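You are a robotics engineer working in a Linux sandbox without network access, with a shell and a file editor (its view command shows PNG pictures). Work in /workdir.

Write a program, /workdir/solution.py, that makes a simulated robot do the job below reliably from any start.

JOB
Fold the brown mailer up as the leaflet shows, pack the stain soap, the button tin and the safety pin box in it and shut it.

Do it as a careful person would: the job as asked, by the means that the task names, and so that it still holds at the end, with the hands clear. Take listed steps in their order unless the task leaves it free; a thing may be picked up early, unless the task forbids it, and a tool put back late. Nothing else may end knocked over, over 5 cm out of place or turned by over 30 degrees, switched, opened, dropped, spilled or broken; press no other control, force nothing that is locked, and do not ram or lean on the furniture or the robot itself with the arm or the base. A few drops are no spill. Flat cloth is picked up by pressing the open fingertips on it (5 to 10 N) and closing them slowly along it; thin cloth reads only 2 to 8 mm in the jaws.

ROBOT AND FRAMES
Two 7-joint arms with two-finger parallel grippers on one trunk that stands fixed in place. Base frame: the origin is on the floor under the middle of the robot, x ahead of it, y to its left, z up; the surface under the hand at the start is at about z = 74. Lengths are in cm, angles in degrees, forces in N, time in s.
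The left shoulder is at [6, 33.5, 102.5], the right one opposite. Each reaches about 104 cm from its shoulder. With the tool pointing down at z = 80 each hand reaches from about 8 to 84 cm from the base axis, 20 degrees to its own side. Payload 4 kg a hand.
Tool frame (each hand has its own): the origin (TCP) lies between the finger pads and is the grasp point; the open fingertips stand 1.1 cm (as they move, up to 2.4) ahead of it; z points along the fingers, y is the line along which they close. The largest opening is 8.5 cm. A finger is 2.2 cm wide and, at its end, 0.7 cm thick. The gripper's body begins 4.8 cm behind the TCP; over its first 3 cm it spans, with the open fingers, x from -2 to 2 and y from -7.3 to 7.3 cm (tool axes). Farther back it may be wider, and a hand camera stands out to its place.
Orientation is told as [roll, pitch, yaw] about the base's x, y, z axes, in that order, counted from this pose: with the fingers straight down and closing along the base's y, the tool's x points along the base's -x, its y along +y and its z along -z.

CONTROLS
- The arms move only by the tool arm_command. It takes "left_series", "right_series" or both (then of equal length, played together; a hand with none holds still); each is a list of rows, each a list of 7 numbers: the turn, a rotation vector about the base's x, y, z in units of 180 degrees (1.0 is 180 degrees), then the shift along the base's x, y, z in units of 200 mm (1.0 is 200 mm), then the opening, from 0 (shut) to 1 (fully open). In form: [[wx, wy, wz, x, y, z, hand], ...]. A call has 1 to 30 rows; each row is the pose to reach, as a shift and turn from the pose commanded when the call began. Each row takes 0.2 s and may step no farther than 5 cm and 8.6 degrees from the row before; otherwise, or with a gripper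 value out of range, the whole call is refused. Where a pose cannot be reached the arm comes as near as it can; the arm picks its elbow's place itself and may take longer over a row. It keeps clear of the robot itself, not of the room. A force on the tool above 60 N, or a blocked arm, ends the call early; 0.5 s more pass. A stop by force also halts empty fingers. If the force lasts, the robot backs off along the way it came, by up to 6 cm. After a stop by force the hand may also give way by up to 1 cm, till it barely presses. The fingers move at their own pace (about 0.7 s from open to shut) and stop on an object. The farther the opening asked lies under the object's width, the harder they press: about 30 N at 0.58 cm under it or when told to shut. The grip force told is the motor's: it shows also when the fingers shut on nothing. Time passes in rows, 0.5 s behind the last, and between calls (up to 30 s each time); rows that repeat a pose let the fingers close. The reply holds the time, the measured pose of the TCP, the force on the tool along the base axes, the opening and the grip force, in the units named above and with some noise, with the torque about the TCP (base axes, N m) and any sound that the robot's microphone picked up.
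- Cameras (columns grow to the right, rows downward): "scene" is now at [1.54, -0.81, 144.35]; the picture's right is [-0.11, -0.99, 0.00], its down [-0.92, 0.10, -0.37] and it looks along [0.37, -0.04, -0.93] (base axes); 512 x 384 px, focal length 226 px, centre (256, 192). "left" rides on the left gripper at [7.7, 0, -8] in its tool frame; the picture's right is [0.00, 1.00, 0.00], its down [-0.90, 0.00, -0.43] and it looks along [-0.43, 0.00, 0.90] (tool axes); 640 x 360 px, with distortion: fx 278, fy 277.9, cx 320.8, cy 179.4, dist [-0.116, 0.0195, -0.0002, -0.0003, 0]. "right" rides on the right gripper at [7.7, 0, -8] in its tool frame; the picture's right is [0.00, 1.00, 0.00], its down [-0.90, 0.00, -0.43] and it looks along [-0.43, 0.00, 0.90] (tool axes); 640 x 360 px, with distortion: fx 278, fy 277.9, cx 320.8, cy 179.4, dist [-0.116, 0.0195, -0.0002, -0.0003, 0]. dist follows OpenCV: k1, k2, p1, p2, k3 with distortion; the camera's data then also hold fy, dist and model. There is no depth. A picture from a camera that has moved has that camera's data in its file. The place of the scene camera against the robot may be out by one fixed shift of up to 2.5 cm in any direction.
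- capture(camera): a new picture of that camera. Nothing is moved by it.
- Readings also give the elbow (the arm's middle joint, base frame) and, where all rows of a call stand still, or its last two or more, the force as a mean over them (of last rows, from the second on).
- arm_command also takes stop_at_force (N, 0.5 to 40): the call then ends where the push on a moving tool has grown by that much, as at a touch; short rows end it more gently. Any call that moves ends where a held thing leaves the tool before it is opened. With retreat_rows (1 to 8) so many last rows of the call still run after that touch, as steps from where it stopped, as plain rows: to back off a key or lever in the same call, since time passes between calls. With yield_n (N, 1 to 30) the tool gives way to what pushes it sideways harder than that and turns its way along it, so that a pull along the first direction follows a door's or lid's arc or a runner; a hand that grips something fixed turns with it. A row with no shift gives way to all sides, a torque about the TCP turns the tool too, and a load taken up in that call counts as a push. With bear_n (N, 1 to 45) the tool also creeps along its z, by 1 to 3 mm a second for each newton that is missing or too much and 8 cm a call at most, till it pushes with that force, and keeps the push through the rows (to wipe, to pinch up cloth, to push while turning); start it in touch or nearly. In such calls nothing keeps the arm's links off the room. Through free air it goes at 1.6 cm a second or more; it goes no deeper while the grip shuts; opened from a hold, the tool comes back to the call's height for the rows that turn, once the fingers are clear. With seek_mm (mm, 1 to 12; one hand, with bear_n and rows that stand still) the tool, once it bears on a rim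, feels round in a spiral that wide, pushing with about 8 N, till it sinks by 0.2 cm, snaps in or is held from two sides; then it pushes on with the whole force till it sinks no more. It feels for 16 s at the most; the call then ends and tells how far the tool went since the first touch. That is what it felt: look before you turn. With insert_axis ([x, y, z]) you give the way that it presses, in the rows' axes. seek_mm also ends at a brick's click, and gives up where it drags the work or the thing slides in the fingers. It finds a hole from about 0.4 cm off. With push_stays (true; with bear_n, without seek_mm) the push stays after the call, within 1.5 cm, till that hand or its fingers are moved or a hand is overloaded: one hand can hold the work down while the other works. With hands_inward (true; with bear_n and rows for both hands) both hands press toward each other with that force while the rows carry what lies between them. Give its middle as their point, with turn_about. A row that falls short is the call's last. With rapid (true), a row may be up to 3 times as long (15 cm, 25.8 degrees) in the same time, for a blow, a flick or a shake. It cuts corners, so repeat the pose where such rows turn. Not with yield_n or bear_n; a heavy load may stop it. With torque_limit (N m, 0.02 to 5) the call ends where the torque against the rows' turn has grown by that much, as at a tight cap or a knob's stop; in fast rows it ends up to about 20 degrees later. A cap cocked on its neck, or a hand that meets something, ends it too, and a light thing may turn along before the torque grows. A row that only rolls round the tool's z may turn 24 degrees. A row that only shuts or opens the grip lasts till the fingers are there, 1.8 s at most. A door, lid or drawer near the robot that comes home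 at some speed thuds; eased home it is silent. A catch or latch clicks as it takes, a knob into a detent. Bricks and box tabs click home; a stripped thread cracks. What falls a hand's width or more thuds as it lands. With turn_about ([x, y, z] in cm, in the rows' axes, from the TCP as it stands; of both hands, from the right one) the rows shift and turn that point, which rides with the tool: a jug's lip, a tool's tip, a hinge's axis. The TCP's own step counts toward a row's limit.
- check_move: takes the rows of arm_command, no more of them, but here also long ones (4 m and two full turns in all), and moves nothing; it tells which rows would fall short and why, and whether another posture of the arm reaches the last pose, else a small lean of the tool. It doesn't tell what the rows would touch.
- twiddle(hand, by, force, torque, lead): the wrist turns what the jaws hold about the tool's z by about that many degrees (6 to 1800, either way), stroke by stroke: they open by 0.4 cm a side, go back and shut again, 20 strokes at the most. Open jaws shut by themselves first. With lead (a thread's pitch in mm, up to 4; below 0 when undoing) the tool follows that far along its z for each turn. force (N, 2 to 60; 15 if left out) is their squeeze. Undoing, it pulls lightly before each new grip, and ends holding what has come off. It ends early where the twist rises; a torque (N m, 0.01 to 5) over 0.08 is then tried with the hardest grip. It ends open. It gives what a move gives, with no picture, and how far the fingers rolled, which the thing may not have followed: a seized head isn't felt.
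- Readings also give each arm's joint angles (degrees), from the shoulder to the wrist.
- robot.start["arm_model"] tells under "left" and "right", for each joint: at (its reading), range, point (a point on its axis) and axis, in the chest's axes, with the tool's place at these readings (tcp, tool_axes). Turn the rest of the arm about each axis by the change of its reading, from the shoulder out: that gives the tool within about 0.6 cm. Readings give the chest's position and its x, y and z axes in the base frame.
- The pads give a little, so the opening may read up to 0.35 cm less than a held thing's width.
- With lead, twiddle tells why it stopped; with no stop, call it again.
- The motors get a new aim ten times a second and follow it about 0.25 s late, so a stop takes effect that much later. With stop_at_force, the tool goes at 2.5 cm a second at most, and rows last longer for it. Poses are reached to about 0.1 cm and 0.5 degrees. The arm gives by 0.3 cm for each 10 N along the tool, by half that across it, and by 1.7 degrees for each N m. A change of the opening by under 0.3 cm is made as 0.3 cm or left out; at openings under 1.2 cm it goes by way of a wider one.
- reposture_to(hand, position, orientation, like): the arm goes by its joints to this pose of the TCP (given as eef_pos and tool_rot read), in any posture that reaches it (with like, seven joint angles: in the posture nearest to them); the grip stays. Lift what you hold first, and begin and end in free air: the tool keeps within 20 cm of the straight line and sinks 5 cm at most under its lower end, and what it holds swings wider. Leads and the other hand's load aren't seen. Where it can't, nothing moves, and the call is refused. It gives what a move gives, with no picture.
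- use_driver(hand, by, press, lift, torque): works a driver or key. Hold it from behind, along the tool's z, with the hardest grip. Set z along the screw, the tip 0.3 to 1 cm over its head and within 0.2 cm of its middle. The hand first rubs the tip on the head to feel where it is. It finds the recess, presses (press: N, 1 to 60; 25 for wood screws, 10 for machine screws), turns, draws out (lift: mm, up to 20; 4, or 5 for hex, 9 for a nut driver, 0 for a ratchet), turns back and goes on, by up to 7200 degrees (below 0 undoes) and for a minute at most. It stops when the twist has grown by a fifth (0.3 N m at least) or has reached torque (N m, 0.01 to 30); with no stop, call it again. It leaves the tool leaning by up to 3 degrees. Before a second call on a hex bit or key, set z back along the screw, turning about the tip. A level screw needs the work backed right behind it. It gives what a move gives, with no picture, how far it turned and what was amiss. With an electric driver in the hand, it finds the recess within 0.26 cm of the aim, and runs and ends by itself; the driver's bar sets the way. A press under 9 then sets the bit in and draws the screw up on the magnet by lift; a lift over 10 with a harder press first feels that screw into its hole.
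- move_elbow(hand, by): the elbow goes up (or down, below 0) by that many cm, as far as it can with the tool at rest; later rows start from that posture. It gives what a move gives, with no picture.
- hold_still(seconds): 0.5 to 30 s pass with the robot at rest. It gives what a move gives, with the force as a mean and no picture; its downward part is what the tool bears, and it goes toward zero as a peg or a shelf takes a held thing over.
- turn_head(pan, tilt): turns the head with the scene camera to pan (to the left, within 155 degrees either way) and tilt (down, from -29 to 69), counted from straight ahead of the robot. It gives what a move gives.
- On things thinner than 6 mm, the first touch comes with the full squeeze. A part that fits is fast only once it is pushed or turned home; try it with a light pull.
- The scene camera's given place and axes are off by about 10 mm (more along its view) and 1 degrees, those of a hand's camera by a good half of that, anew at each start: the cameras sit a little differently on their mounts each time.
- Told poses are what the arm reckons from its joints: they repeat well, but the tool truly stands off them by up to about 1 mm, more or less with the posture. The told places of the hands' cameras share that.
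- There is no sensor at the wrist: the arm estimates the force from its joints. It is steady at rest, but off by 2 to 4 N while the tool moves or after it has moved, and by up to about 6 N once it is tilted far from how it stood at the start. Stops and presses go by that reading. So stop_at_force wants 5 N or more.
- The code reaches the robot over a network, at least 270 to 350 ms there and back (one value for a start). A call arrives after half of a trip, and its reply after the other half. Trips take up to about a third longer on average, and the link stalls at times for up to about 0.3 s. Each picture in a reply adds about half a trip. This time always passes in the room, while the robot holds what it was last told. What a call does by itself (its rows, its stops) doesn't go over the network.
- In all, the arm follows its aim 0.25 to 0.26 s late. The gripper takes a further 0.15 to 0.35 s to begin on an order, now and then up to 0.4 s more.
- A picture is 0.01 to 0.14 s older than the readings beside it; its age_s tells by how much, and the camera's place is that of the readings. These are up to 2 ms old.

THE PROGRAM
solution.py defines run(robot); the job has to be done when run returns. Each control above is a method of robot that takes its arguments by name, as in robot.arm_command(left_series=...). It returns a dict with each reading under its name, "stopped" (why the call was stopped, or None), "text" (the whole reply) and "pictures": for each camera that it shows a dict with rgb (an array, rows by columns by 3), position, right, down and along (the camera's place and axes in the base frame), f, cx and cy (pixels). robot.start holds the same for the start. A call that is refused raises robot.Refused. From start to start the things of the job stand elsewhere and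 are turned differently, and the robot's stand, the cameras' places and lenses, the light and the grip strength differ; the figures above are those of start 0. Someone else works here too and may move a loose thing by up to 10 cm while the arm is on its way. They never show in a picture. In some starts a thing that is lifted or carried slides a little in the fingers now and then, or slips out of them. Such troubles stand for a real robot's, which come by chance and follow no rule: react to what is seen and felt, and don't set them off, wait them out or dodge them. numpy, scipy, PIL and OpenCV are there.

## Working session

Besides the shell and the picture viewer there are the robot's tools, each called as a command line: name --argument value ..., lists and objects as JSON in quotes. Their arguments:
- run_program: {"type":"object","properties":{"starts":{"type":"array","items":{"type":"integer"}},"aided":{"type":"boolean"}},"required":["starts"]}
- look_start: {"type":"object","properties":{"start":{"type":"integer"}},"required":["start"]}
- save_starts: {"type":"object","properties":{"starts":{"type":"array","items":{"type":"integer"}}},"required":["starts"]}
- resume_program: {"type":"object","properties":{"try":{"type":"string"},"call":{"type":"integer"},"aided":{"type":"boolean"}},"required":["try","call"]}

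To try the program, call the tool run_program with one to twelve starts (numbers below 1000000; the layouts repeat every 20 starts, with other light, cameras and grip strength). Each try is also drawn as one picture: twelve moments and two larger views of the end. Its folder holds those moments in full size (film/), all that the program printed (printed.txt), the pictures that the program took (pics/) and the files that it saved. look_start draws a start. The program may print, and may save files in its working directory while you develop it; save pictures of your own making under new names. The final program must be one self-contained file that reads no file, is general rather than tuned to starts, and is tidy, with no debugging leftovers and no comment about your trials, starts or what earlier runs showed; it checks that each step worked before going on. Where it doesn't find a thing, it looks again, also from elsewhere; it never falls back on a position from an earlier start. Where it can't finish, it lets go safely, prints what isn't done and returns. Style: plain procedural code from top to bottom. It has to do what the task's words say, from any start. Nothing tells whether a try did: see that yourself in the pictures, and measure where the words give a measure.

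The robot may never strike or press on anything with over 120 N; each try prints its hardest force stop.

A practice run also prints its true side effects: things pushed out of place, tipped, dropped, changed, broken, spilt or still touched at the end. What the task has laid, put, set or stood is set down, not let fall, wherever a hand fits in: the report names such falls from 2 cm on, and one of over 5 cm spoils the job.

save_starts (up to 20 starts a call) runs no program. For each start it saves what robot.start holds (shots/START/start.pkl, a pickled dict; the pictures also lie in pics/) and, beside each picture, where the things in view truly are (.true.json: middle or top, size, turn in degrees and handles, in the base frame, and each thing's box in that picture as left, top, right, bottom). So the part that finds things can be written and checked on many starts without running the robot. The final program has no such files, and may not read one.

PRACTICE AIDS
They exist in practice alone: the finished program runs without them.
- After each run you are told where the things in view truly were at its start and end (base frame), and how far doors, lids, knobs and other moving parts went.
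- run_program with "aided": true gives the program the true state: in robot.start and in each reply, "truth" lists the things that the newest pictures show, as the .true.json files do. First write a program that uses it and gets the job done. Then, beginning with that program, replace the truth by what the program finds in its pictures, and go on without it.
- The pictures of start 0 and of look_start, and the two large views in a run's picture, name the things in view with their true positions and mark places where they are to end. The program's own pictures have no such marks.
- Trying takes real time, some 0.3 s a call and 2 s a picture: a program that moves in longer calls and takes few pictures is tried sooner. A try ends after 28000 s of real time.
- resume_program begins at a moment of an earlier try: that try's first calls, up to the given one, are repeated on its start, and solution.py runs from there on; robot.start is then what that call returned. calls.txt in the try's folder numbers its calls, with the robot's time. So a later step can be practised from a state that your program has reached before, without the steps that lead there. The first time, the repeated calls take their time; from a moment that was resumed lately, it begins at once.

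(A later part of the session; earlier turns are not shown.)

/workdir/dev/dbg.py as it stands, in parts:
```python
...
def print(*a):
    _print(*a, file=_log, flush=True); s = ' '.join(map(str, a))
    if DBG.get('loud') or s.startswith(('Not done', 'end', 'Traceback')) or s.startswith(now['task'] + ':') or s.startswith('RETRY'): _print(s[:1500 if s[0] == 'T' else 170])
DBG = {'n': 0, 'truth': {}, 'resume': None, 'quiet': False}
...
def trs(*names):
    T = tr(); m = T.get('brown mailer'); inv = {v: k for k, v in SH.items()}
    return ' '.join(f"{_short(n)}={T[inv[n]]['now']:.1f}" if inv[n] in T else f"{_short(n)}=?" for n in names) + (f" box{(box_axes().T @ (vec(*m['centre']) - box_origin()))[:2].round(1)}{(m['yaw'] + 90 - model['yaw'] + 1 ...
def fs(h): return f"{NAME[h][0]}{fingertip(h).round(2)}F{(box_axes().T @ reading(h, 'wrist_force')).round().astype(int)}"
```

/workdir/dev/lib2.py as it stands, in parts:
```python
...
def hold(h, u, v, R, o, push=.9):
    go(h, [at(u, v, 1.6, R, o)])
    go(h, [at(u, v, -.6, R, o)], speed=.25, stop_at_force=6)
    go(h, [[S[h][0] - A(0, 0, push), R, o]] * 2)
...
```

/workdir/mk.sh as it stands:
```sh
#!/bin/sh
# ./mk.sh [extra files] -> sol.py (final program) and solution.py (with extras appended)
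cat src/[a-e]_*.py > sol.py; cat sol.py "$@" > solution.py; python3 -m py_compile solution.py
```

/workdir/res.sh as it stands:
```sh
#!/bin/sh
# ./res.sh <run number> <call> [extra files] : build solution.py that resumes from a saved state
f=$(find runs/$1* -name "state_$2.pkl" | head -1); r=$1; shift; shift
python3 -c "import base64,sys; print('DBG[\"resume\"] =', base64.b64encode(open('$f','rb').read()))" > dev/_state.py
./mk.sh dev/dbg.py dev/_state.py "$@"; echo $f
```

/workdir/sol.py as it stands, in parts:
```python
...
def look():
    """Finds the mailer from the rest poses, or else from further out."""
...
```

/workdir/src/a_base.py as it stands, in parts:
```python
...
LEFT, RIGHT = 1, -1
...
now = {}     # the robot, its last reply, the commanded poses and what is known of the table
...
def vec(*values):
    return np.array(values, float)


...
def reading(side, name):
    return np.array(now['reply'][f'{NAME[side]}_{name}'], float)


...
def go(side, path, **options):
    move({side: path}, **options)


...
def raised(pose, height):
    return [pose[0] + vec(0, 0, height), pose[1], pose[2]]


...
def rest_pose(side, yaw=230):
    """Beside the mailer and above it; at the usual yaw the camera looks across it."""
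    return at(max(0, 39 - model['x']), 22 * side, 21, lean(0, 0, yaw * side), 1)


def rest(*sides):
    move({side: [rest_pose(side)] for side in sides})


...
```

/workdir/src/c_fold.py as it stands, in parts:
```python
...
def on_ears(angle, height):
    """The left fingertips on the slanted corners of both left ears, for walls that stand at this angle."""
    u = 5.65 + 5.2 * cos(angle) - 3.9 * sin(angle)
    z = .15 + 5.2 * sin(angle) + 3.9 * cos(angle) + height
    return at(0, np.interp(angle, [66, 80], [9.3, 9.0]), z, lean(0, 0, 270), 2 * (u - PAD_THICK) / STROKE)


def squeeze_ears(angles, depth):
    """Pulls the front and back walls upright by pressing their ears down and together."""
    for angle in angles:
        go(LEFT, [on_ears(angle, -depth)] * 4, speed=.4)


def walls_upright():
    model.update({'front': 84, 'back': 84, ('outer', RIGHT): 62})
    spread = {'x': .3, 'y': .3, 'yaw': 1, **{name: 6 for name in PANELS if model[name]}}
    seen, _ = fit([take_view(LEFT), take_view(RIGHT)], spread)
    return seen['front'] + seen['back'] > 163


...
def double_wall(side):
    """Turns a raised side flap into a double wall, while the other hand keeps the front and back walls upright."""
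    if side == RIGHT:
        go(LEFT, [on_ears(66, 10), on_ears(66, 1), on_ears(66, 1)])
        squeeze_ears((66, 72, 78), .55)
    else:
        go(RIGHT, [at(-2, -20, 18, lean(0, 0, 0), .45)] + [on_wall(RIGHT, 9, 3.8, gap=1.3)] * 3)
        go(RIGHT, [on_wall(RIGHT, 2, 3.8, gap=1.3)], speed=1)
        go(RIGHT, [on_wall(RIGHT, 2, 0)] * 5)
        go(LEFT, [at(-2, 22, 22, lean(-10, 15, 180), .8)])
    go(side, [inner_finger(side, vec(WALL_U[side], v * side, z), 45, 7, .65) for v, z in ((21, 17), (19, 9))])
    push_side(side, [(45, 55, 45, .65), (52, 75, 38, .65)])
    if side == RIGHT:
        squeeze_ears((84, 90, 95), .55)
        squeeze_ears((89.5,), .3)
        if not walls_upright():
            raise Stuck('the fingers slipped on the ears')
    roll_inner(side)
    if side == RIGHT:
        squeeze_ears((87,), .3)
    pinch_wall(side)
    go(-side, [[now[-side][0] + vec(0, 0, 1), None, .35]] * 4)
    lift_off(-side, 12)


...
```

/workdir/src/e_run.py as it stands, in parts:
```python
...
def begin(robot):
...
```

resume_program --try "083_start44" --call 230 --aided true

```text
start 44: the program ran to its end; ended at 897 s after 124 calls; force stops 0; side effects: none; picture: runs/086_start44/film.png
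truly, at the start (base frame, cm): brown mailer middle [40.2, 17.8, 74.1], turned -91.0 degrees; stain soap middle [49.2, -19.0, 75.7], turned -93.0 degrees; brown mailer inside top [40.6, 17.8, 74.3], turned -91.0 degrees; button tin middle [40.3, -17.9, 75.7], turned -97.0 degrees; safety pin box middle [57.6, -19.9, 75.7], turned -102.0 degrees; goods board middle [49.2, -19.0, 74.4], turned -97.0 degrees; brown mailer left back ear middle [49.2, 29.1, 74.1], turned to 0.0 degrees (shut 90.0, open 0.0); brown mailer back wall middle [49.0, 17.6, 74.1], turned to -0.0 degrees (shut 90.0, open 0.0); brown mailer left outer wall middle [40.5, 30.3, 74.1], turned to -0.0 degrees (shut 90.0, open 0.0); brown mailer left lid wing middle [57.9, 27.9, 74.1], turned to 0.0 degrees (shut 90.0, open 0.0); brown mailer left wall top middle [40.6, 33.8, 74.1], turned to 0.0 degrees (shut 90.0, open 0.0); brown mailer lid middle [57.6, 17.4, 74.1], turned to -0.0 degrees (shut 90.0, open 0.0); brown mailer left inner wall middle [40.7, 37.2, 74.1], turned to 0.0 degrees (shut 90.0, open 0.0); brown mailer left front ear middle [31.8, 29.5, 74.1], turned to -0.0 degrees (shut 90.0, open 0.0); brown mailer front wall middle [31.4, 18.0, 74.1], turned to 0.0 degrees (shut 90.0, open 0.0); brown mailer right back ear middle [48.6, 6.1, 74.1], turned to 0.0 degrees (shut 90.0, open 0.0)
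truly, at the end (base frame, cm): brown mailer middle [40.6, 16.5, 74.1], turned -90.0 degrees; stain soap middle [49.2, -19.0, 75.7], turned -93.0 degrees; brown mailer inside top [41.0, 16.5, 74.3], turned -90.0 degrees; button tin middle [40.3, -17.9, 75.7], turned -97.0 degrees; safety pin box middle [57.6, -19.9, 75.7], turned -102.0 degrees; brown mailer left inner wall middle [40.6, 32.0, 81.5], turned to 1.2 degrees (shut 90.0, open 0.0); brown mailer left front ear middle [36.8, 25.7, 77.6], turned to 86.6 degrees (shut 90.0, open 0.0); brown mailer left wall top middle [40.6, 31.0, 78.2], turned to 35.9 degrees (shut 90.0, open 0.0); brown mailer left back ear middle [44.7, 25.6, 77.7], turned to 87.1 degrees (shut 90.0, open 0.0); brown mailer left outer wall middle [40.6, 28.4, 76.0], turned to 36.5 degrees (shut 90.0, open 0.0); brown mailer left lid wing middle [50.7, 27.0, 85.0], turned to -0.6 degrees (shut 90.0, open 0.0); brown mailer front wall middle [34.3, 16.5, 77.2], turned to 78.2 degrees (shut 90.0, open 0.0); brown mailer back wall middle [47.1, 16.5, 77.2], turned to 74.8 degrees (shut 90.0, open 0.0); brown mailer lid middle [50.6, 16.5, 85.0], turned to -14.2 degrees (shut 90.0, open 0.0); brown mailer right inner wall middle [40.6, 1.1, 81.5], turned to 1.2 degrees (shut 90.0, open 0.0); brown mailer right lid wing middle [50.6, 6.0, 85.1], turned to 1.0 degrees (shut 90.0, open 0.0)
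truly, parts that move: brown mailer left back ear turns from 90 (shut) to 0 (open) degrees: 0 at the start, 0 to 91.6 on the way, 87.1 at the end; brown mailer back wall turns from 90 (shut) to 0 (open) degrees: -0 at the start, -0 to 92.4 on the way, 74.8 at the end; brown mailer left outer wall turns from 90 (shut) to 0 (open) degrees: -0 at the start, -0 to 38.2 on the way, 36.5 at the end; brown mailer left lid wing turns from 90 (shut) to 0 (open) degrees: 0 at the start, -0.6 to 0 on the way, -0.6 at the end; brown mailer left wall top turns from 90 (shut) to 0 (open) degrees: 0 at the start, 0 to 36.2 on the way, 35.9 at the end; brown mailer lid turns from 90 (shut) to 0 (open) degrees: -0 at the start, -16 to -0 on the way, -14.2 at the end; brown mailer left inner wall turns from 90 (shut) to 0 (open) degrees: 0 at the start, 0 to 1.4 on the way, 1.2 at the end; brown mailer left front ear turns from 90 (shut) to 0 (open) degrees: -0 at the start, -0 to 91.6 on the way, 86.6 at the end
 F=85.5 B=86.2 ro=? lfe=86.4 lbe=89.1 box[-0.3 -0.1]0
    seen 85.6 85.2 0.89
--- 0.55 -0.3 0.3 l[-0.03  9.34  7.46]F[0 0 1] 7.07 F=80.9 B=76.9 ro=? lfe=86.5 lbe=87.2 box[ 0.3 -0.4]0
78 l[-0.05  9.18  5.89]F[-2  1 12] 4.56 F=92.4 B=81.8 ro=? lfe=89.3 lbe=88.1 box[ 0.3 -0.4]0
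95 l[-0.01  9.01  4.7 ]F[-2  0 10] 1.35 F=92.4 B=83.5 ro=? lfe=88.4 lbe=86.6 box[ 0.5 -0.6]0
89.5 l[-0.01  9.02  5.19]F[-2  0  6] 2.35 F=86.0 B=76.5 ro=? lfe=88.2 lbe=86.5 box[ 0.5 -0.6]0
    seen 86.5 76.2 0.92
--- 0.55 0 -0.3 l[-0.04  9.26  7.41]F[ 0 -1  0] 7.13 F=80.9 B=76.2 ro=? lfe=87.1 lbe=86.5 box[0.2 0.1]0
78 l[-0.17  9.22  5.9 ]F[-3  2 15] 4.51 F=92.4 B=81.5 ro=? lfe=89.1 lbe=87.1 box[0.2 0. ]0
95 l[0.04 8.99 4.52]F[-1 -1  8] 1.24 F=92.4 B=87.5 ro=? lfe=88.0 lbe=87.4 box[0.4 0. ]0
89.5 l[0.03 9.   5.19]F[-2  0  6] 2.24 F=84.4 B=77.8 ro=? lfe=88.0 lbe=87.3 box[0.4 0. ]0
    seen 84.5 77.4 0.9
--- 0.3 0 0 l[-0.04  9.29  7.38]F[ 0 -1  1] 7.13 F=80.9 B=73.3 ro=? lfe=87.1 lbe=87.1 box[ 0.3 -0.3]0
78 l[-0.1   9.06  5.94]F[-1  2 10] 4.51 F=92.4 B=79.7 ro=? lfe=91.5 lbe=87.7 box[ 0.3 -0.3]0
95 l[-0.02  8.96  4.99]F[-1 -2 12] 1.32 F=92.4 B=80.5 ro=? lfe=90.0 lbe=87.0 box[ 0.3 -0.3]0
89.5 l[0.06 8.97 5.22]F[-1 -1  8] 2.35 F=89.8 B=77.6 ro=? lfe=90.0 lbe=87.1 box[ 0.3 -0.3]0
    seen 86.8 77.3 0.93
--- 0.3 0.3 0 l[-0.03  9.24  7.38]F[ 0 -1  1] 7.13 F=80.9 B=73.4 ro=? lfe=87.1 lbe=86.7 box[-0.  -0.4]0
78 l[-0.17  9.05  5.91]F[-3  1  8] 4.43 F=92.4 B=86.6 ro=? lfe=91.1 lbe=89.7 box[-0.  -0.4]0
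95 l[0.01 9.   4.82]F[-1  0  7] 1.4 F=92.4 B=91.6 ro=? lfe=88.8 lbe=87.6 box[ 0.2 -0.4]0
89.5 l[0.03 8.97 5.07]F[ 0 -1  5] 2.27 F=88.9 B=88.0 ro=? lfe=89.1 lbe=88.0 box[ 0.2 -0.4]0
    seen 87.3 86.9 0.91
--- 0.3 0 -0.3 l[-0.09  9.3   7.35]F[-1 -2  0] 7.07 F=80.9 B=76.9 ro=? lfe=87.1 lbe=87.2 box[ 0.5 -0.1]0
78 l[-0.17  9.08  5.96]F[-4  0 11] 4.4 F=92.4 B=76.9 ro=? lfe=90.9 lbe=87.2 box[ 0.5 -0.1]0
95 l[-0.06  9.01  4.94]F[-2 -1 12] 1.32 F=92.4 B=80.2 ro=? lfe=89.3 lbe=87.0 box[ 0.4 -0.1]0
89.5 l[-0.03  9.    5.21]F[-1 -1  8] 2.35 F=88.8 B=76.5 ro=? lfe=89.3 lbe=87.1 box[ 0.4 -0.1]0
    seen 86.9 75.8 0.93
--- 0.75 0 0 l[-0.12  9.34  7.37]F[ 0 -1 -1] 7.16 F=80.9 B=75.7 ro=? lfe=87.1 lbe=87.1 box[ 0.4 -0.4]0
78 l[-0.29  9.23  5.82]F[-5  4 19] 4.67 F=92.4 B=78.9 ro=? lfe=89.3 lbe=87.1 box[ 0.4 -0.4]0
95 l[0.4  8.93 4.95]F[ 3  0 19] 1.65 F=92.4 B=75.4 ro=? lfe=88.0 lbe=87.1 box[ 2.2 -0.8]-1
89.5 l[0.04 9.01 5.06]F[2 0 4] 2.48 F=90.0 B=74.9 ro=? lfe=87.4 lbe=87.1 box[ 1.5 -0.8]-1
    seen 86.5 74.9 0.92
```

```bash
cd /workdir; head -12 runs/086_start44/log.txt | cut -c1-200; for s in 22 33 35 36 57 50 40 49 51 52 54; do echo == $s; grep -A16 "^rolling the right" runs/083_start$s/log.txt | grep -E "^ +[0-9]+ l" | sed -n 2,12p | sed -E 's/ r\[.*//; s/^ +[0-9]+ //' | tr '\n' ' ' | sed -E 's/ +/ /g'; echo; done
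```

```text
--- 0.55 0 0 l[-0.01  9.24  7.43]F[-1 -1  1] 7.13 F=72.1 B=69.7 ro=? lfe=87.0 lbe=87.1 box[-0.  -0.1]0
78 l[0.06 9.04 5.67]F[-2  0  6] 4.51 F=89.2 B=86.5 ro=? lfe=90.4 lbe=90.3 box[-0.  -0.1]0
95 l[0.11 8.99 4.69]F[-2  0  6] 1.4 F=92.3 B=92.4 ro=? lfe=89.1 lbe=89.2 box[-0.  -0.1]0
89.5 l[0.03 9.04 5.21]F[-3  0  3] 2.32 F=85.7 B=86.1 ro=? lfe=88.4 lbe=88.5 box[-0.  -0.1]0
    seen 85.9 85.0 0.92
--- 0.55 0.3 0 l[-0.07  9.31  7.44]F[-2  0  0] 7.16 F=80.9 B=77.0 ro=? lfe=87.1 lbe=87.2 box[-0.3 -0.1]0
78 l[0.22 9.02 5.77]F[-1  0  7] 4.48 F=82.2 B=92.4 ro=? lfe=88.1 lbe=91.6 box[-0.3 -0.1]0
95 l[0.08 9.   4.7 ]F[-1 -1  8] 1.27 F=91.4 B=92.4 ro=? lfe=86.9 lbe=89.7 box[-0.3 -0.1]0
89.5 l[-0.01  9.02  5.17]F[-1  1  3] 2.35 F=85.5 B=86.2 ro=? lfe=86.4 lbe=89.1 box[-0.3 -0.1]0
    seen 85.6 85.2 0.89
--- 0.55 -0.3 0.3 l[-0.03  9.34  7.46]F[0 0 1] 7.07 F=80.9 B=76.9 ro=? lfe=86.5 lbe=87.2 box[ 0.3 -0.4]0
78 l[-0.05  9.18  5.89]F[-2  1 12] 4.56 F=92.4 B=81.8 ro=? lfe=89.3 lbe=88.1 box[ 0.3 -0.4]0
== 22
l[0.02 9.3 7.91]F[1 0 0] l[0.1 9.28 6.41]F[1 1 5] l[0.11 9.15 6.56]F[2 1 5] l[0.13 9.05 6.19]F[1 1 4] l[0.06 8.9 5.75]F[1 1 4] l[0.08 8.93 5.33]F[1 0 5] l[0.12 8.94 4.95]F[1 0 7] l[0.12 8.96 5.24]F[1 0 5] 
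== 33
l[-0.04 9.26 7.94]F[ 0 -1 0] l[0.07 9.33 6.38]F[ 0 -1 5] l[0.04 9.22 6.51]F[-1 -1 5] l[0.05 9.12 6.11]F[ 0 -1 3] l[0.09 8.97 5.72]F[-1 0 4] l[0.09 8.92 5.33]F[-2 -1 4] l[0.08 9.02 4.9 ]F[-1 -1 6] l[0.08 9.01 5.22]F[0 0 4] 
== 35
l[0.01 9.25 7.92]F[-1 1 -2] l[0.12 9.27 6.41]F[-1 2 4] l[0.05 9.21 6.54]F[0 1 3] l[0.04 9.05 6.18]F[0 2 4] l[0.1 9. 5.74]F[-2 2 3] l[0.02 8.97 5.33]F[0 1 3] l[0.06 8.94 4.97]F[0 0 5] l[0.02 8.97 5.29]F[2 0 4] 
== 36
l[-0. 9.24 7.94]F[0 0 1] l[0.11 9.26 6.41]F[0 0 8] l[0.05 9.16 6.55]F[0 1 6] l[0.09 9.14 6.2 ]F[0 2 7] l[0.1 9.04 5.99]F[0 1 7] l[0.09 9.04 6. ]F[0 0 7] l[0.08 8.99 5.79]F[0 2 6] l[0.11 8.98 5.37]F[1 1 7] l[0.13 8.96 4.96]F[0 1 9] l[0.13 8.96 5.3 ]F[0 1 8] l[0.13 8.95 5.31]F[0 0 7] 
== 57
l[-0.04 9.25 7.98]F[-1 0 -1] l[0. 9.27 6.41]F[-3 0 5] l[-0.01 9.24 6.54]F[-2 1 6] l[0.03 9.1 6.14]F[-1 1 6] l[0.04 9.06 5.94]F[-2 1 7] l[0.04 9.06 5.95]F[-2 1 7] l[0.03 9.02 5.75]F[0 1 6] l[0.02 8.95 5.35]F[ 0 -1 5] l[0.02 8.98 4.94]F[-2 0 6] l[0.06 8.97 5.25]F[-1 2 6] l[0.06 8.95 5.27]F[-1 2 6] 
== 50
l[-0.01 9.27 7.98]F[ 1 -1 0] l[0.08 9.31 6.39]F[0 0 5] l[0.02 9.18 6.54]F[ 0 -2 4] l[0.05 9.08 6.18]F[ 0 -1 5] l[0.05 9.04 5.78]F[-1 0 8] l[0.09 9.04 5.32]F[1 0 5] l[0.03 8.99 4.89]F[1 0 6] l[0.09 9. 5.21]F[1 1 4] 
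== 40
l[-0.04 9.26 7.91]F[-1 1 2] l[0.05 9.29 6.41]F[-1 0 6] l[0.1 9.18 6.51]F[0 3 5] l[0. 9.09 6.19]F[1 3 5] l[0.03 9.07 5.95]F[1 2 6] l[0.01 9.03 5.76]F[1 3 5] l[0.13 9.02 5.41]F[0 1 7] l[0.12 8.96 4.98]F[0 2 8] l[0.06 8.96 5.25]F[0 1 5] 
== 49
l[-0.02 9.26 7.96]F[0 0 0] l[0.03 9.25 6.41]F[-2 0 5] l[0.11 9.18 6.55]F[-2 1 7] l[0.06 9. 6.19]F[-1 2 6] l[0.05 8.95 5.99]F[-1 1 6] l[0.05 8.95 5.99]F[-1 1 7] l[0.04 8.94 5.81]F[-1 1 6] l[0.07 8.93 5.38]F[-1 1 9] l[0.17 8.94 5.06]F[-1 1 11] l[0.09 8.97 5.31]F[-1 2 8] l[0.09 8.94 5.33]F[-1 2 7] 
== 51
l[-0.04 9.23 7.98]F[0 0 4] l[0.08 9.31 6.41]F[0 2 7] l[0.02 9.19 6.54]F[-2 0 9] l[0.08 9. 6.18]F[-3 -2 8] l[0.09 9.02 5.97]F[-3 -1 8] l[0.09 9.03 5.97]F[-3 -1 8] l[0.02 8.99 5.73]F[-2 1 7] l[0.1 8.98 5.34]F[-2 -1 7] l[0.06 8.96 4.9 ]F[ 0 -1 8] l[0.14 8.99 5.3 ]F[-1 0 6] l[0.13 8.98 5.3 ]F[-1 0 6] 
== 52
l[-0.02 9.27 7.94]F[-2 1 0] l[0.07 9.31 6.4 ]F[0 1 4] l[0.05 9.2 6.5 ]F[0 1 3] l[0.04 9.13 6.08]F[-1 2 4] l[0.08 9. 5.7 ]F[-1 1 3] l[0.14 9.01 5.39]F[0 1 3] l[0.04 8.99 4.97]F[-1 2 5] l[0.04 9.02 5.22]F[1 2 5] 
== 54
l[-0.02 9.26 7.95]F[-1 0 0] l[0.1 9.29 6.39]F[-2 0 6] l[0.05 9.19 6.56]F[-1 0 6] l[0.05 9.03 6.16]F[-1 1 5] l[0.03 8.99 5.75]F[-1 1 7] l[0.03 8.99 5.36]F[ 1 -1 6] l[0.03 8.96 4.9 ]F[ 0 -1 5] l[0.04 9.02 5.23]F[-1 -1 5] 
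```

```bash
cd /workdir; cat > dev/p2.py <<'E'
from dev.ed import *
fn(C,'squeeze_ears','''
def squeeze_ears(*angles):
    """Pulls the front and back walls upright by pressing their ears down and together."""
    for angle in angles:
        go(LEFT, [on_ears(angle, -.45)] * 4, speed=.4)


def ease_ears(*angles):
    """Lets the walls back a little. The fingers open before the hand rises, so that they keep their hold."""
    for angle in angles:
        pose = on_ears(angle, -.4)
        go(LEFT, [[None, None, pose[2]]] * 2)
        go(LEFT, [pose] * 2)
''')
sub(C,"return seen['front'] + seen['back'] > 163","return min(seen['front'], seen['back']) > 81")
sub(C,"squeeze_ears((66, 72, 78), .55)","squeeze_ears(66, 72, 78)")
sub(C,'''        squeeze_ears((84, 90, 95), .55)
        squeeze_ears((89.5,), .3)
''','''        squeeze_ears(84, 90, 95)
        ease_ears(92.3, 89.5)
''')
sub(C,"squeeze_ears((87,), .3)","ease_ears(87)")
E
PYTHONPATH=. python3 dev/p2.py; cat > dev/e36.py <<'E'
def run(robot):
    DBG['loud'] = 1
    begin(robot); now['task'] = 'x'
    side = RIGHT
    now[RIGHT] = rest_pose(RIGHT, 0); now[LEFT] = rest_pose(LEFT, 270)
    def st(tag): print(tag, fs(LEFT), reading(LEFT, 'gripper_width'), trs('front', 'back'))
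    for k, mode in enumerate(('late', 'new', 'new', 'late', 'new', 'new')):
        if k:
            rest(LEFT, RIGHT); now['creases'] = 'front', 'back'; look(); go(LEFT, [rest_pose(LEFT, 270)]); go(RIGHT, [rest_pose(RIGHT, 0)])
        go(LEFT, [on_ears(66, 10), on_ears(66, 1), on_ears(66, 1)]); st(f'--- {mode}')
        squeeze_ears(66, 72, 78); st(78)
        squeeze_ears(84, 90, 95); st(95)
        if mode == 'late':
            p = on_ears(89.5, -.3); go(LEFT, [[p[0], None, None]] * 2); st('risen'); go(LEFT, [p] * 4)
        else:
            ease_ears(92.3, 89.5)
        st(89.5)
        if mode == 'new': ease_ears(87); st(87)
        go(LEFT, [[now[LEFT][0] + vec(0, 0, 1), None, .35]] * 4 + [raised(now[LEFT], 12)])
E
./res.sh 083_start44 227 dev/e36.py
```

```text
runs/083_start44/state_227.pkl
```

resume_program --try "083_start44" --call 230 --aided true

```text
start 44: the program ran to its end; ended at 997 s after 133 calls; force stops 0; side effects: none; picture: runs/087_start44/film.png
truly, at the start (base frame, cm): brown mailer middle [40.2, 17.8, 74.1], turned -91.0 degrees; stain soap middle [49.2, -19.0, 75.7], turned -93.0 degrees; brown mailer inside top [40.6, 17.8, 74.3], turned -91.0 degrees; button tin middle [40.3, -17.9, 75.7], turned -97.0 degrees; safety pin box middle [57.6, -19.9, 75.7], turned -102.0 degrees; goods board middle [49.2, -19.0, 74.4], turned -97.0 degrees; brown mailer left back ear middle [49.2, 29.1, 74.1], turned to 0.0 degrees (shut 90.0, open 0.0); brown mailer back wall middle [49.0, 17.6, 74.1], turned to -0.0 degrees (shut 90.0, open 0.0); brown mailer left outer wall middle [40.5, 30.3, 74.1], turned to -0.0 degrees (shut 90.0, open 0.0); brown mailer left lid wing middle [57.9, 27.9, 74.1], turned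 to 0.0 degrees (shut 90.0, open 0.0); brown mailer left wall top middle [40.6, 33.8, 74.1], turned to 0.0 degrees (shut 90.0, open 0.0); brown mailer lid middle [57.6, 17.4, 74.1], turned to -0.0 degrees (shut 90.0, open 0.0); brown mailer left inner wall middle [40.7, 37.2, 74.1], turned to 0.0 degrees (shut 90.0, open 0.0); brown mailer left front ear middle [31.8, 29.5, 74.1], turned to -0.0 degrees (shut 90.0, open 0.0); brown mailer front wall middle [31.4, 18.0, 74.1], turned to 0.0 degrees (shut 90.0, open 0.0); brown mailer right back ear middle [48.6, 6.1, 74.1], turned to 0.0 degrees (shut 90.0, open 0.0)
truly, at the end (base frame, cm): brown mailer middle [39.9, 16.9, 74.1], turned -91.0 degrees; stain soap middle [49.2, -19.0, 75.7], turned -93.0 degrees; brown mailer inside top [40.3, 16.9, 74.3], turned -91.0 degrees; button tin middle [40.3, -17.9, 75.7], turned -97.0 degrees; safety pin box middle [57.6, -19.9, 75.7], turned -102.0 degrees; brown mailer left lid wing middle [49.6, 27.3, 85.2], turned to 0.0 degrees (shut 90.0, open 0.0); brown mailer left inner wall middle [40.2, 32.3, 81.6], turned to 1.2 degrees (shut 90.0, open 0.0); brown mailer lid middle [49.5, 16.7, 85.2], turned to -13.8 degrees (shut 90.0, open 0.0); brown mailer right inner wall middle [39.7, 1.5, 81.6], turned to 1.1 degrees (shut 90.0, open 0.0); brown mailer left wall top middle [40.1, 31.4, 78.3], turned to 36.0 degrees (shut 90.0, open 0.0); brown mailer tuck flap middle [53.2, 16.7, 92.6], turned to 0.8 degrees (shut 90.0, open 0.0); brown mailer left front ear middle [36.4, 26.1, 77.5], turned to 87.0 degrees (shut 90.0, open 0.0); brown mailer left back ear middle [44.0, 25.9, 77.7], turned to 87.2 degrees (shut 90.0, open 0.0); brown mailer left outer wall middle [40.1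, 28.8, 76.1], turned to 37.0 degrees (shut 90.0, open 0.0); brown mailer right lid wing middle [49.3, 6.2, 85.2], turned to 1.0 degrees (shut 90.0, open 0.0); brown mailer right wall top middle [39.7, 2.4, 78.3], turned to 36.9 degrees (shut 90.0, open 0.0)
truly, parts that move: brown mailer left back ear turns from 90 (shut) to 0 (open) degrees: 0 at the start, 0 to 92.3 on the way, 87.2 at the end; brown mailer back wall turns from 90 (shut) to 0 (open) degrees: -0 at the start, -0 to 92.4 on the way, 85.4 at the end; brown mailer left outer wall turns from 90 (shut) to 0 (open) degrees: -0 at the start, -0 to 38.2 on the way, 37 at the end; brown mailer left lid wing turns from 90 (shut) to 0 (open) degrees: 0 at the start, 0 to 0 on the way, 0 at the end; brown mailer left wall top turns from 90 (shut) to 0 (open) degrees: 0 at the start, 0 to 36.2 on the way, 36 at the end; brown mailer lid turns from 90 (shut) to 0 (open) degrees: -0 at the start, -13.8 to -0 on the way, -13.8 at the end; brown mailer left inner wall turns from 90 (shut) to 0 (open) degrees: 0 at the start, 0 to 1.4 on the way, 1.2 at the end; brown mailer left front ear turns from 90 (shut) to 0 (open) degrees: -0 at the start, -0 to 91.2 on the way, 87 at the end
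--- late l[-0.01  9.25  7.45]F[ 0 -1  2] 7.13 F=72.1 B=69.7 box[-0.  -0.1]0
78 l[0.04 9.07 5.75]F[-1  1  6] 4.56 F=87.8 B=85.5 box[-0.  -0.1]0
95 l[0.08 9.04 4.71]F[-2  0  4] 1.35 F=92.4 B=91.0 box[-0.  -0.1]0
risen l[-0.03  9.03  5.12]F[-2  1  3] 1.16 F=87.7 B=86.9 box[-0.  -0.1]0
89.5 l[0.06 9.01 5.22]F[-1  2  4] 2.35 F=85.9 B=84.6 box[-0.  -0.1]0
  [245] 39.2 17.3 -0.1 err -0.03 0.06 -0.1 sh0.95 lfe=87 lbe=87 lo=38 lt=36 rfe=87 rbe=86(81) ro=38 rt=37 | F81 B77 L-14 lfe87 lbe88 lo38 lt34 li4 rfe86 rbe81 ro37 rt35 r
--- new l[0.02 9.31 7.47]F[ 0 -1  1] 7.13 F=80.9 B=77.0 box[ 0.  -0.1]0
78 l[-0.06  9.07  5.9 ]F[-3  0  9] 4.56 F=92.4 B=84.9 box[ 0.  -0.1]0
95 l[0.01 8.99 4.6 ]F[-2 -1  5] 1.24 F=92.4 B=91.3 box[ 0.3 -0.2]-1
89.5 l[0.07 8.96 4.95]F[-1  0  4] 2.32 F=87.6 B=86.7 box[ 0.3 -0.2]-1
87 l[-0.01  9.01  5.14]F[-1 -1  4] 2.75 F=84.7 B=84.5 box[ 0.3 -0.2]-1
  [270] 39.4 17.2 -0.5 err -0.07 0.09 0.5 sh0.95  |
--- new l[-0.05  9.26  7.42]F[0 0 1] 7.07 F=80.9 B=77.1 box[ 0.1 -0.1]-1
78 l[-0.06  9.14  5.89]F[-3  0 12] 4.56 F=92.4 B=84.7 box[ 0.1 -0.1]-1
95 l[0.   8.91 4.6 ]F[ 0 -2  6] 1.27 F=92.4 B=91.7 box[ 0.3 -0.2]-1
89.5 l[-0.01  8.97  5.  ]F[ 1 -1  5] 2.35 F=87.1 B=86.8 box[ 0.3 -0.2]-1
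87 l[-0.07  8.98  5.15]F[ 1 -2  4] 2.75 F=84.9 B=84.9 box[ 0.3 -0.2]-1
  [294] 39.6 17.1 -0.9 err -0.06 0.07 0.1 sh0.95  |
--- late l[-0.02  9.29  7.4 ]F[-1 -2 -1] 7.13 F=80.9 B=77.1 box[ 0.1 -0.1]-0
78 l[-0.06  9.06  5.92]F[-2 -1 13] 4.48 F=92.4 B=84.5 box[ 0.1 -0.1]-0
95 l[0.03 9.01 4.67]F[ 1 -1  6] 1.0 F=92.4 B=90.7 box[ 0.3 -0.2]-0
risen l[0.06 8.99 5.08]F[1 0 5] 1.35 F=87.7 B=84.9 box[ 0.3 -0.2]-0
89.5 l[0.12 9.01 5.32]F[1 0 6] 2.4 F=84.5 B=81.5 box[ 0.3 -0.2]-0
  [315] 39.8 17.0 -0.8 err -0.05 0.12 0.2 sh0.93  | F79 rfe85 ro36
--- new l[-0.04  9.34  7.35]F[1 0 0] 7.13 F=79.1 B=75.4 box[ 0.1 -0.1]-0
78 l[0.1  9.03 5.68]F[0 0 6] 4.56 F=90.2 B=91.5 box[ 0.1 -0.1]-0
95 l[0.01 9.   4.67]F[ 0 -1  8] 1.11 F=92.4 B=91.1 box[-0.  -0.1]-0
89.5 l[0.1  9.   5.02]F[-1 -1  5] 2.32 F=87.4 B=84.7 box[-0.  -0.1]-0
87 l[0.07 9.01 5.09]F[-1 -1  5] 2.92 F=85.6 B=82.9 box[-0.  -0.1]-0
  [339] 39.8 17.0 -0.7 err -0.00 0.11 0.3 sh0.94  | F81
--- new l[-0.04  9.28  7.34]F[-2 -1  1] 7.13 F=80.9 B=77.1 box[ 0.  -0.1]-0
78 l[-0.    9.15  5.91]F[-3  0 10] 4.56 F=92.4 B=83.7 box[ 0.1 -0.1]-0
95 l[0.1  9.   4.69]F[1 0 8] 1.24 F=91.4 B=92.4 box[ 0.1 -0.1]-0
89.5 l[0.1  9.02 5.04]F[ 1 -1  5] 2.4 F=86.6 B=88.0 box[ 0.1 -0.1]-0
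87 l[0.1  8.97 5.23]F[ 1 -1  5] 2.89 F=84.2 B=85.4 box[ 0.1 -0.1]-0
```

```bash
cd /workdir; cut -c1-170 runs/087_start44/log.txt | head -24
```

```text
--- late l[-0.01  9.25  7.45]F[ 0 -1  2] 7.13 F=72.1 B=69.7 box[-0.  -0.1]0
78 l[0.04 9.07 5.75]F[-1  1  6] 4.56 F=87.8 B=85.5 box[-0.  -0.1]0
95 l[0.08 9.04 4.71]F[-2  0  4] 1.35 F=92.4 B=91.0 box[-0.  -0.1]0
risen l[-0.03  9.03  5.12]F[-2  1  3] 1.16 F=87.7 B=86.9 box[-0.  -0.1]0
89.5 l[0.06 9.01 5.22]F[-1  2  4] 2.35 F=85.9 B=84.6 box[-0.  -0.1]0
  [245] 39.2 17.3 -0.1 err -0.03 0.06 -0.1 sh0.95 lfe=87 lbe=87 lo=38 lt=36 rfe=87 rbe=86(81) ro=38 rt=37 | F81 B77 L-14 lfe87 lbe88 lo38 lt34 li4 rfe86 rbe81 ro37 rt35 r
--- new l[0.02 9.31 7.47]F[ 0 -1  1] 7.13 F=80.9 B=77.0 box[ 0.  -0.1]0
78 l[-0.06  9.07  5.9 ]F[-3  0  9] 4.56 F=92.4 B=84.9 box[ 0.  -0.1]0
95 l[0.01 8.99 4.6 ]F[-2 -1  5] 1.24 F=92.4 B=91.3 box[ 0.3 -0.2]-1
89.5 l[0.07 8.96 4.95]F[-1  0  4] 2.32 F=87.6 B=86.7 box[ 0.3 -0.2]-1
87 l[-0.01  9.01  5.14]F[-1 -1  4] 2.75 F=84.7 B=84.5 box[ 0.3 -0.2]-1
  [270] 39.4 17.2 -0.5 err -0.07 0.09 0.5 sh0.95  |
--- new l[-0.05  9.26  7.42]F[0 0 1] 7.07 F=80.9 B=77.1 box[ 0.1 -0.1]-1
78 l[-0.06  9.14  5.89]F[-3  0 12] 4.56 F=92.4 B=84.7 box[ 0.1 -0.1]-1
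95 l[0.   8.91 4.6 ]F[ 0 -2  6] 1.27 F=92.4 B=91.7 box[ 0.3 -0.2]-1
89.5 l[-0.01  8.97  5.  ]F[ 1 -1  5] 2.35 F=87.1 B=86.8 box[ 0.3 -0.2]-1
87 l[-0.07  8.98  5.15]F[ 1 -2  4] 2.75 F=84.9 B=84.9 box[ 0.3 -0.2]-1
  [294] 39.6 17.1 -0.9 err -0.06 0.07 0.1 sh0.95  |
--- late l[-0.02  9.29  7.4 ]F[-1 -2 -1] 7.13 F=80.9 B=77.1 box[ 0.1 -0.1]-0
78 l[-0.06  9.06  5.92]F[-2 -1 13] 4.48 F=92.4 B=84.5 box[ 0.1 -0.1]-0
95 l[0.03 9.01 4.67]F[ 1 -1  6] 1.0 F=92.4 B=90.7 box[ 0.3 -0.2]-0
risen l[0.06 8.99 5.08]F[1 0 5] 1.35 F=87.7 B=84.9 box[ 0.3 -0.2]-0
89.5 l[0.12 9.01 5.32]F[1 0 6] 2.4 F=84.5 B=81.5 box[ 0.3 -0.2]-0
  [315] 39.8 17.0 -0.8 err -0.05 0.12 0.2 sh0.93  | F79 rfe85 ro36
```

```bash
cd /workdir; grep -A45 "^packing the stain" runs/083_start52/log.txt | grep -v "^    [0-9]" | cut -c1-200; ls runs/083_start52/pics | tail -40 | grep png | tr '\n' ' '; ls runs/083_start52/*.pkl | tr '\n' ' '
```

```text
packing the stain soap @341 t=1030
   [365] stain soap: [43.47  7.22 74.81 -1.08] mis 0.04 err [-0.33  0.12  0.51] -2 tilt 0 box [ 0.3  -2.43  0.81]
   [371] stain soap: [43.57  4.6  74.57  2.74] mis 0.05 err [-0.33  0.2   0.27] -0 tilt 0 box [ 0.42 -4.97  0.57]
packing the button tin @372 t=1103
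packing the button tin: the mailer is not to be seen
  [398] 43.2 9.7 0.3 err 0.12 -0.31 0.3 sh0.85 lw=91(77) rw=86(96) | lbe94 lo87 lt86 lw77 ro96 rt85
   [419] button tin: [44.68 11.99 74.23 98.34] mis 0.05 err [-0.02  0.09 -0.07] 5 tilt 0 box [1.5  2.44 0.23]
   [425] button tin: [44.65 14.48 74.43 23.01] mis 0.06 err [-0.05  0.08  0.13] -72 tilt 0 box [1.48 4.88 0.43]
packing the safety pin box @426 t=1213
   [444] stopped in row 7 (right hand): the held thing left the tool; the commanded pose is now the measured one 
packing the safety pin box: stopped in row 7 (right hand): the held thing left the tool; the commanded pose is now the measured one
  [451] 43.2 10.2 0.8 err 0.15 0.19 0.8 sh0.85 lw=90(73) rw=86(96) | T73 lbe97 lo93 lt83 lw73 rfe88 rbe88 ro91 rt81
   [473] safety pin box: [42.37 10.32 74.63  5.14] mis 0.18 err [0.27 0.12 0.33] 1 tilt 32 box [-0.8   0.41  0.63]
shutting the lid @474 t=1314
  [497] 43.3 9.7 -0.2 err 0.18 -0.29 -0.2 sh0.97 lbe=90(98) rw=89 | L84 T90 lo86 lw90 rw90
end @497 t=1385
467_left.png 474_right.png 475_left.png 480_right.png 481_left.png 486_right.png 488_right.png 490_right.png 492_right.png 494_right.png 506_left.png 507_right.png 512_right.png 514_right.png 516_right.png 523_left.png 529_right.png 530_left.png 554_left.png 555_right.png runs/083_start52/state_101.pkl runs/083_start52/state_127.pkl runs/083_start52/state_149.pkl runs/083_start52/state_169.pkl runs/083_start52/state_192.pkl runs/083_start52/state_21.pkl runs/083_start52/state_217.pkl runs/083_start52/state_252.pkl runs/083_start52/state_283.pkl runs/083_start52/state_294.pkl runs/083_start52/state_313.pkl runs/083_start52/state_326.pkl runs/083_start52/state_341.pkl runs/083_start52/state_372.pkl runs/083_start52/state_426.pkl runs/083_start52/state_474.pkl runs/083_start52/state_66.pkl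 runs/083_start52/state_82.pkl 
```

```bash
cd /workdir; ls runs/083_start52/pics | grep png | awk -F_ '$1>405' | tr '\n' ' '; grep -c . runs/083_start52/calls.txt; for s in 22 33 35 36 57 50 40 49 51 52 54; do echo == $s; grep -E "tilt [1-9]|pin box: \[" runs/083_start$s/log.txt | cut -c1-170; done
```

```text
412_left.png 418_right.png 419_left.png 424_right.png 425_left.png 430_right.png 432_right.png 434_right.png 441_left.png 452_left.png 453_right.png 456_right.png 458_right.png 460_right.png 467_left.png 474_right.png 475_left.png 480_right.png 481_left.png 486_right.png 488_right.png 490_right.png 492_right.png 494_right.png 506_left.png 507_right.png 512_right.png 514_right.png 516_right.png 523_left.png 529_right.png 530_left.png 554_left.png 555_right.png 497
== 22
   [432] safety pin box: [41.19 10.08 74.47 -0.93] mis 0.08 err [-0.11 -0.12  0.17] -2 tilt 0 box [-1.64  0.17  0.47]
== 33
   [453] safety pin box: [ 40.84 -12.5   73.82  95.41] mis 0.21 err [-0.56  0.7  -0.18] -5 tilt 20
   [470] safety pin box: [ 41.08   9.52  74.32 175.16] mis 0.05 err [-0.22  0.12  0.02] -1 tilt 0 box [-1.59  0.08  0.32]
== 35
   [415] safety pin box: [41.41 10.4  74.61  0.7 ] mis 0.06 err [-0.09 -0.1   0.31] -2 tilt 0 box [-1.66  0.37  0.61]
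== 36
   [436] safety pin box: [41.64  9.48 74.53  2.68] mis 0.05 err [-0.16  0.08  0.23] 1 tilt 0 box [-1.29  0.34  0.53]
== 57
   [446] safety pin box: [ 38.02   9.83  74.59 179.34] mis 0.03 err [-0.18 -0.07  0.29] 1 tilt 0 box [-1.26  0.29  0.59]
== 50
   [422] safety pin box: [41.1  11.74 74.33  0.64] mis 0.05 err [-0.1  -0.06  0.03] 1 tilt 0 box [-1.46  0.18  0.33]
== 40
   [450] safety pin box: [ 37.77  10.04  74.56 177.31] mis 0.07 err [-0.23  0.04  0.26] -3 tilt 0 box [-1.69  0.32  0.56]
== 49
   [407] safety pin box: [ 55.12 -33.14  74.23  54.59] mis 0.08 err [ 0.72  0.76 -0.67] 1 tilt 0
   [422] safety pin box: [41.42  8.88 74.39  1.08] mis 0.08 err [-0.08 -0.02  0.09] 1 tilt 0 box [-1.78  0.19  0.39]
== 51
   [531] safety pin box: [ 40.66  10.32  74.5  177.57] mis 0.06 err [-0.24  0.02  0.2 ] -1 tilt 0 box [-1.76  0.39  0.5 ]
== 52
   [473] safety pin box: [42.37 10.32 74.63  5.14] mis 0.18 err [0.27 0.12 0.33] 1 tilt 32 box [-0.8   0.41  0.63]
== 54
   [417] safety pin box: [ 46.95 -11.19  74.02  98.82] mis 0.16 err [ 0.65  0.31 -0.88] -1 tilt 0
   [437] safety pin box: [ 41.25  10.91  74.64 180.25] mis 0.05 err [-0.35 -0.09  0.34] 0 tilt 0 box [-1.45  0.27  0.64]
```

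```bash
cd /workdir; python3 -c "
from PIL import Image
ims=[Image.open('runs/083_start52/pics/'+p+'.png') for p in ['441_left','452_left','481_left','523_left','529_right','530_left']]
m=Image.new('RGB',(1280,1080))
for k,i in enumerate(ims): m.paste(i,(640*(k%2),360*(k//2)))
m.save('v/m.png')"
```

```text
(no output)
```

View /workdir/v/m.png

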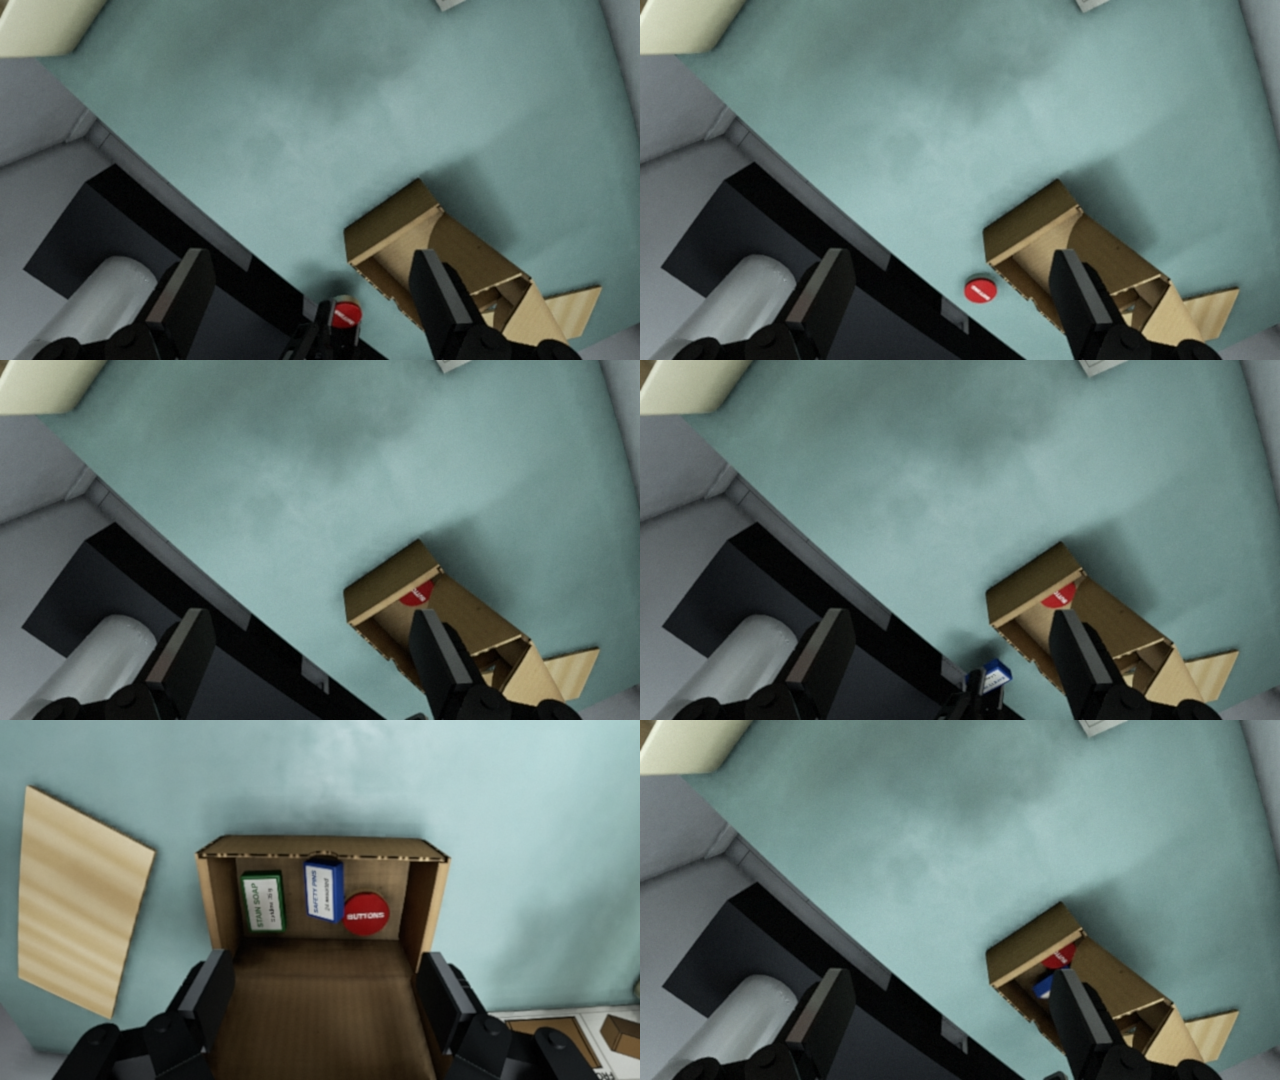

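```bash
cd /workdir; sed -n 520,530p runs/083_start52/calls.txt | tr '\n' ';'; echo; sed -n 464,475p runs/083_start52/calls.txt | tr '\n' ';'; echo; tail -5 runs/083_start52/calls.txt; ls runs/083_start52/; ls runs/083_start52/pics | head -8
```

```text
464 1289.4 s arm_command;465 1297.5 s arm_command;466 1297.9 s capture;467 1301.4 s arm_command;468 1303.3 s arm_command;469 1305.7 s arm_command;470 1307.1 s arm_command;471 1309.1 s arm_command;472 1309.6 s capture;473 1310.2 s capture;474 1313.5 s arm_command;475 1320.4 s arm_command;
493 1380.7 s arm_command
494 1382.2 s arm_command
495 1384.7 s arm_command
496 1385.1 s capture
497 1385.7 s capture
calls.txt
film
film.png
log.txt
pics
printed.txt
solution.py
state_101.pkl
state_127.pkl
state_149.pkl
state_169.pkl
state_192.pkl
state_21.pkl
state_217.pkl
state_252.pkl
state_283.pkl
state_294.pkl
state_313.pkl
state_326.pkl
state_341.pkl
state_372.pkl
state_426.pkl
state_474.pkl
state_66.pkl
state_82.pkl
000_left.json
000_left.png
000_right.json
000_right.png
000_scene.json
000_scene.png
006_left.json
006_left.png
```

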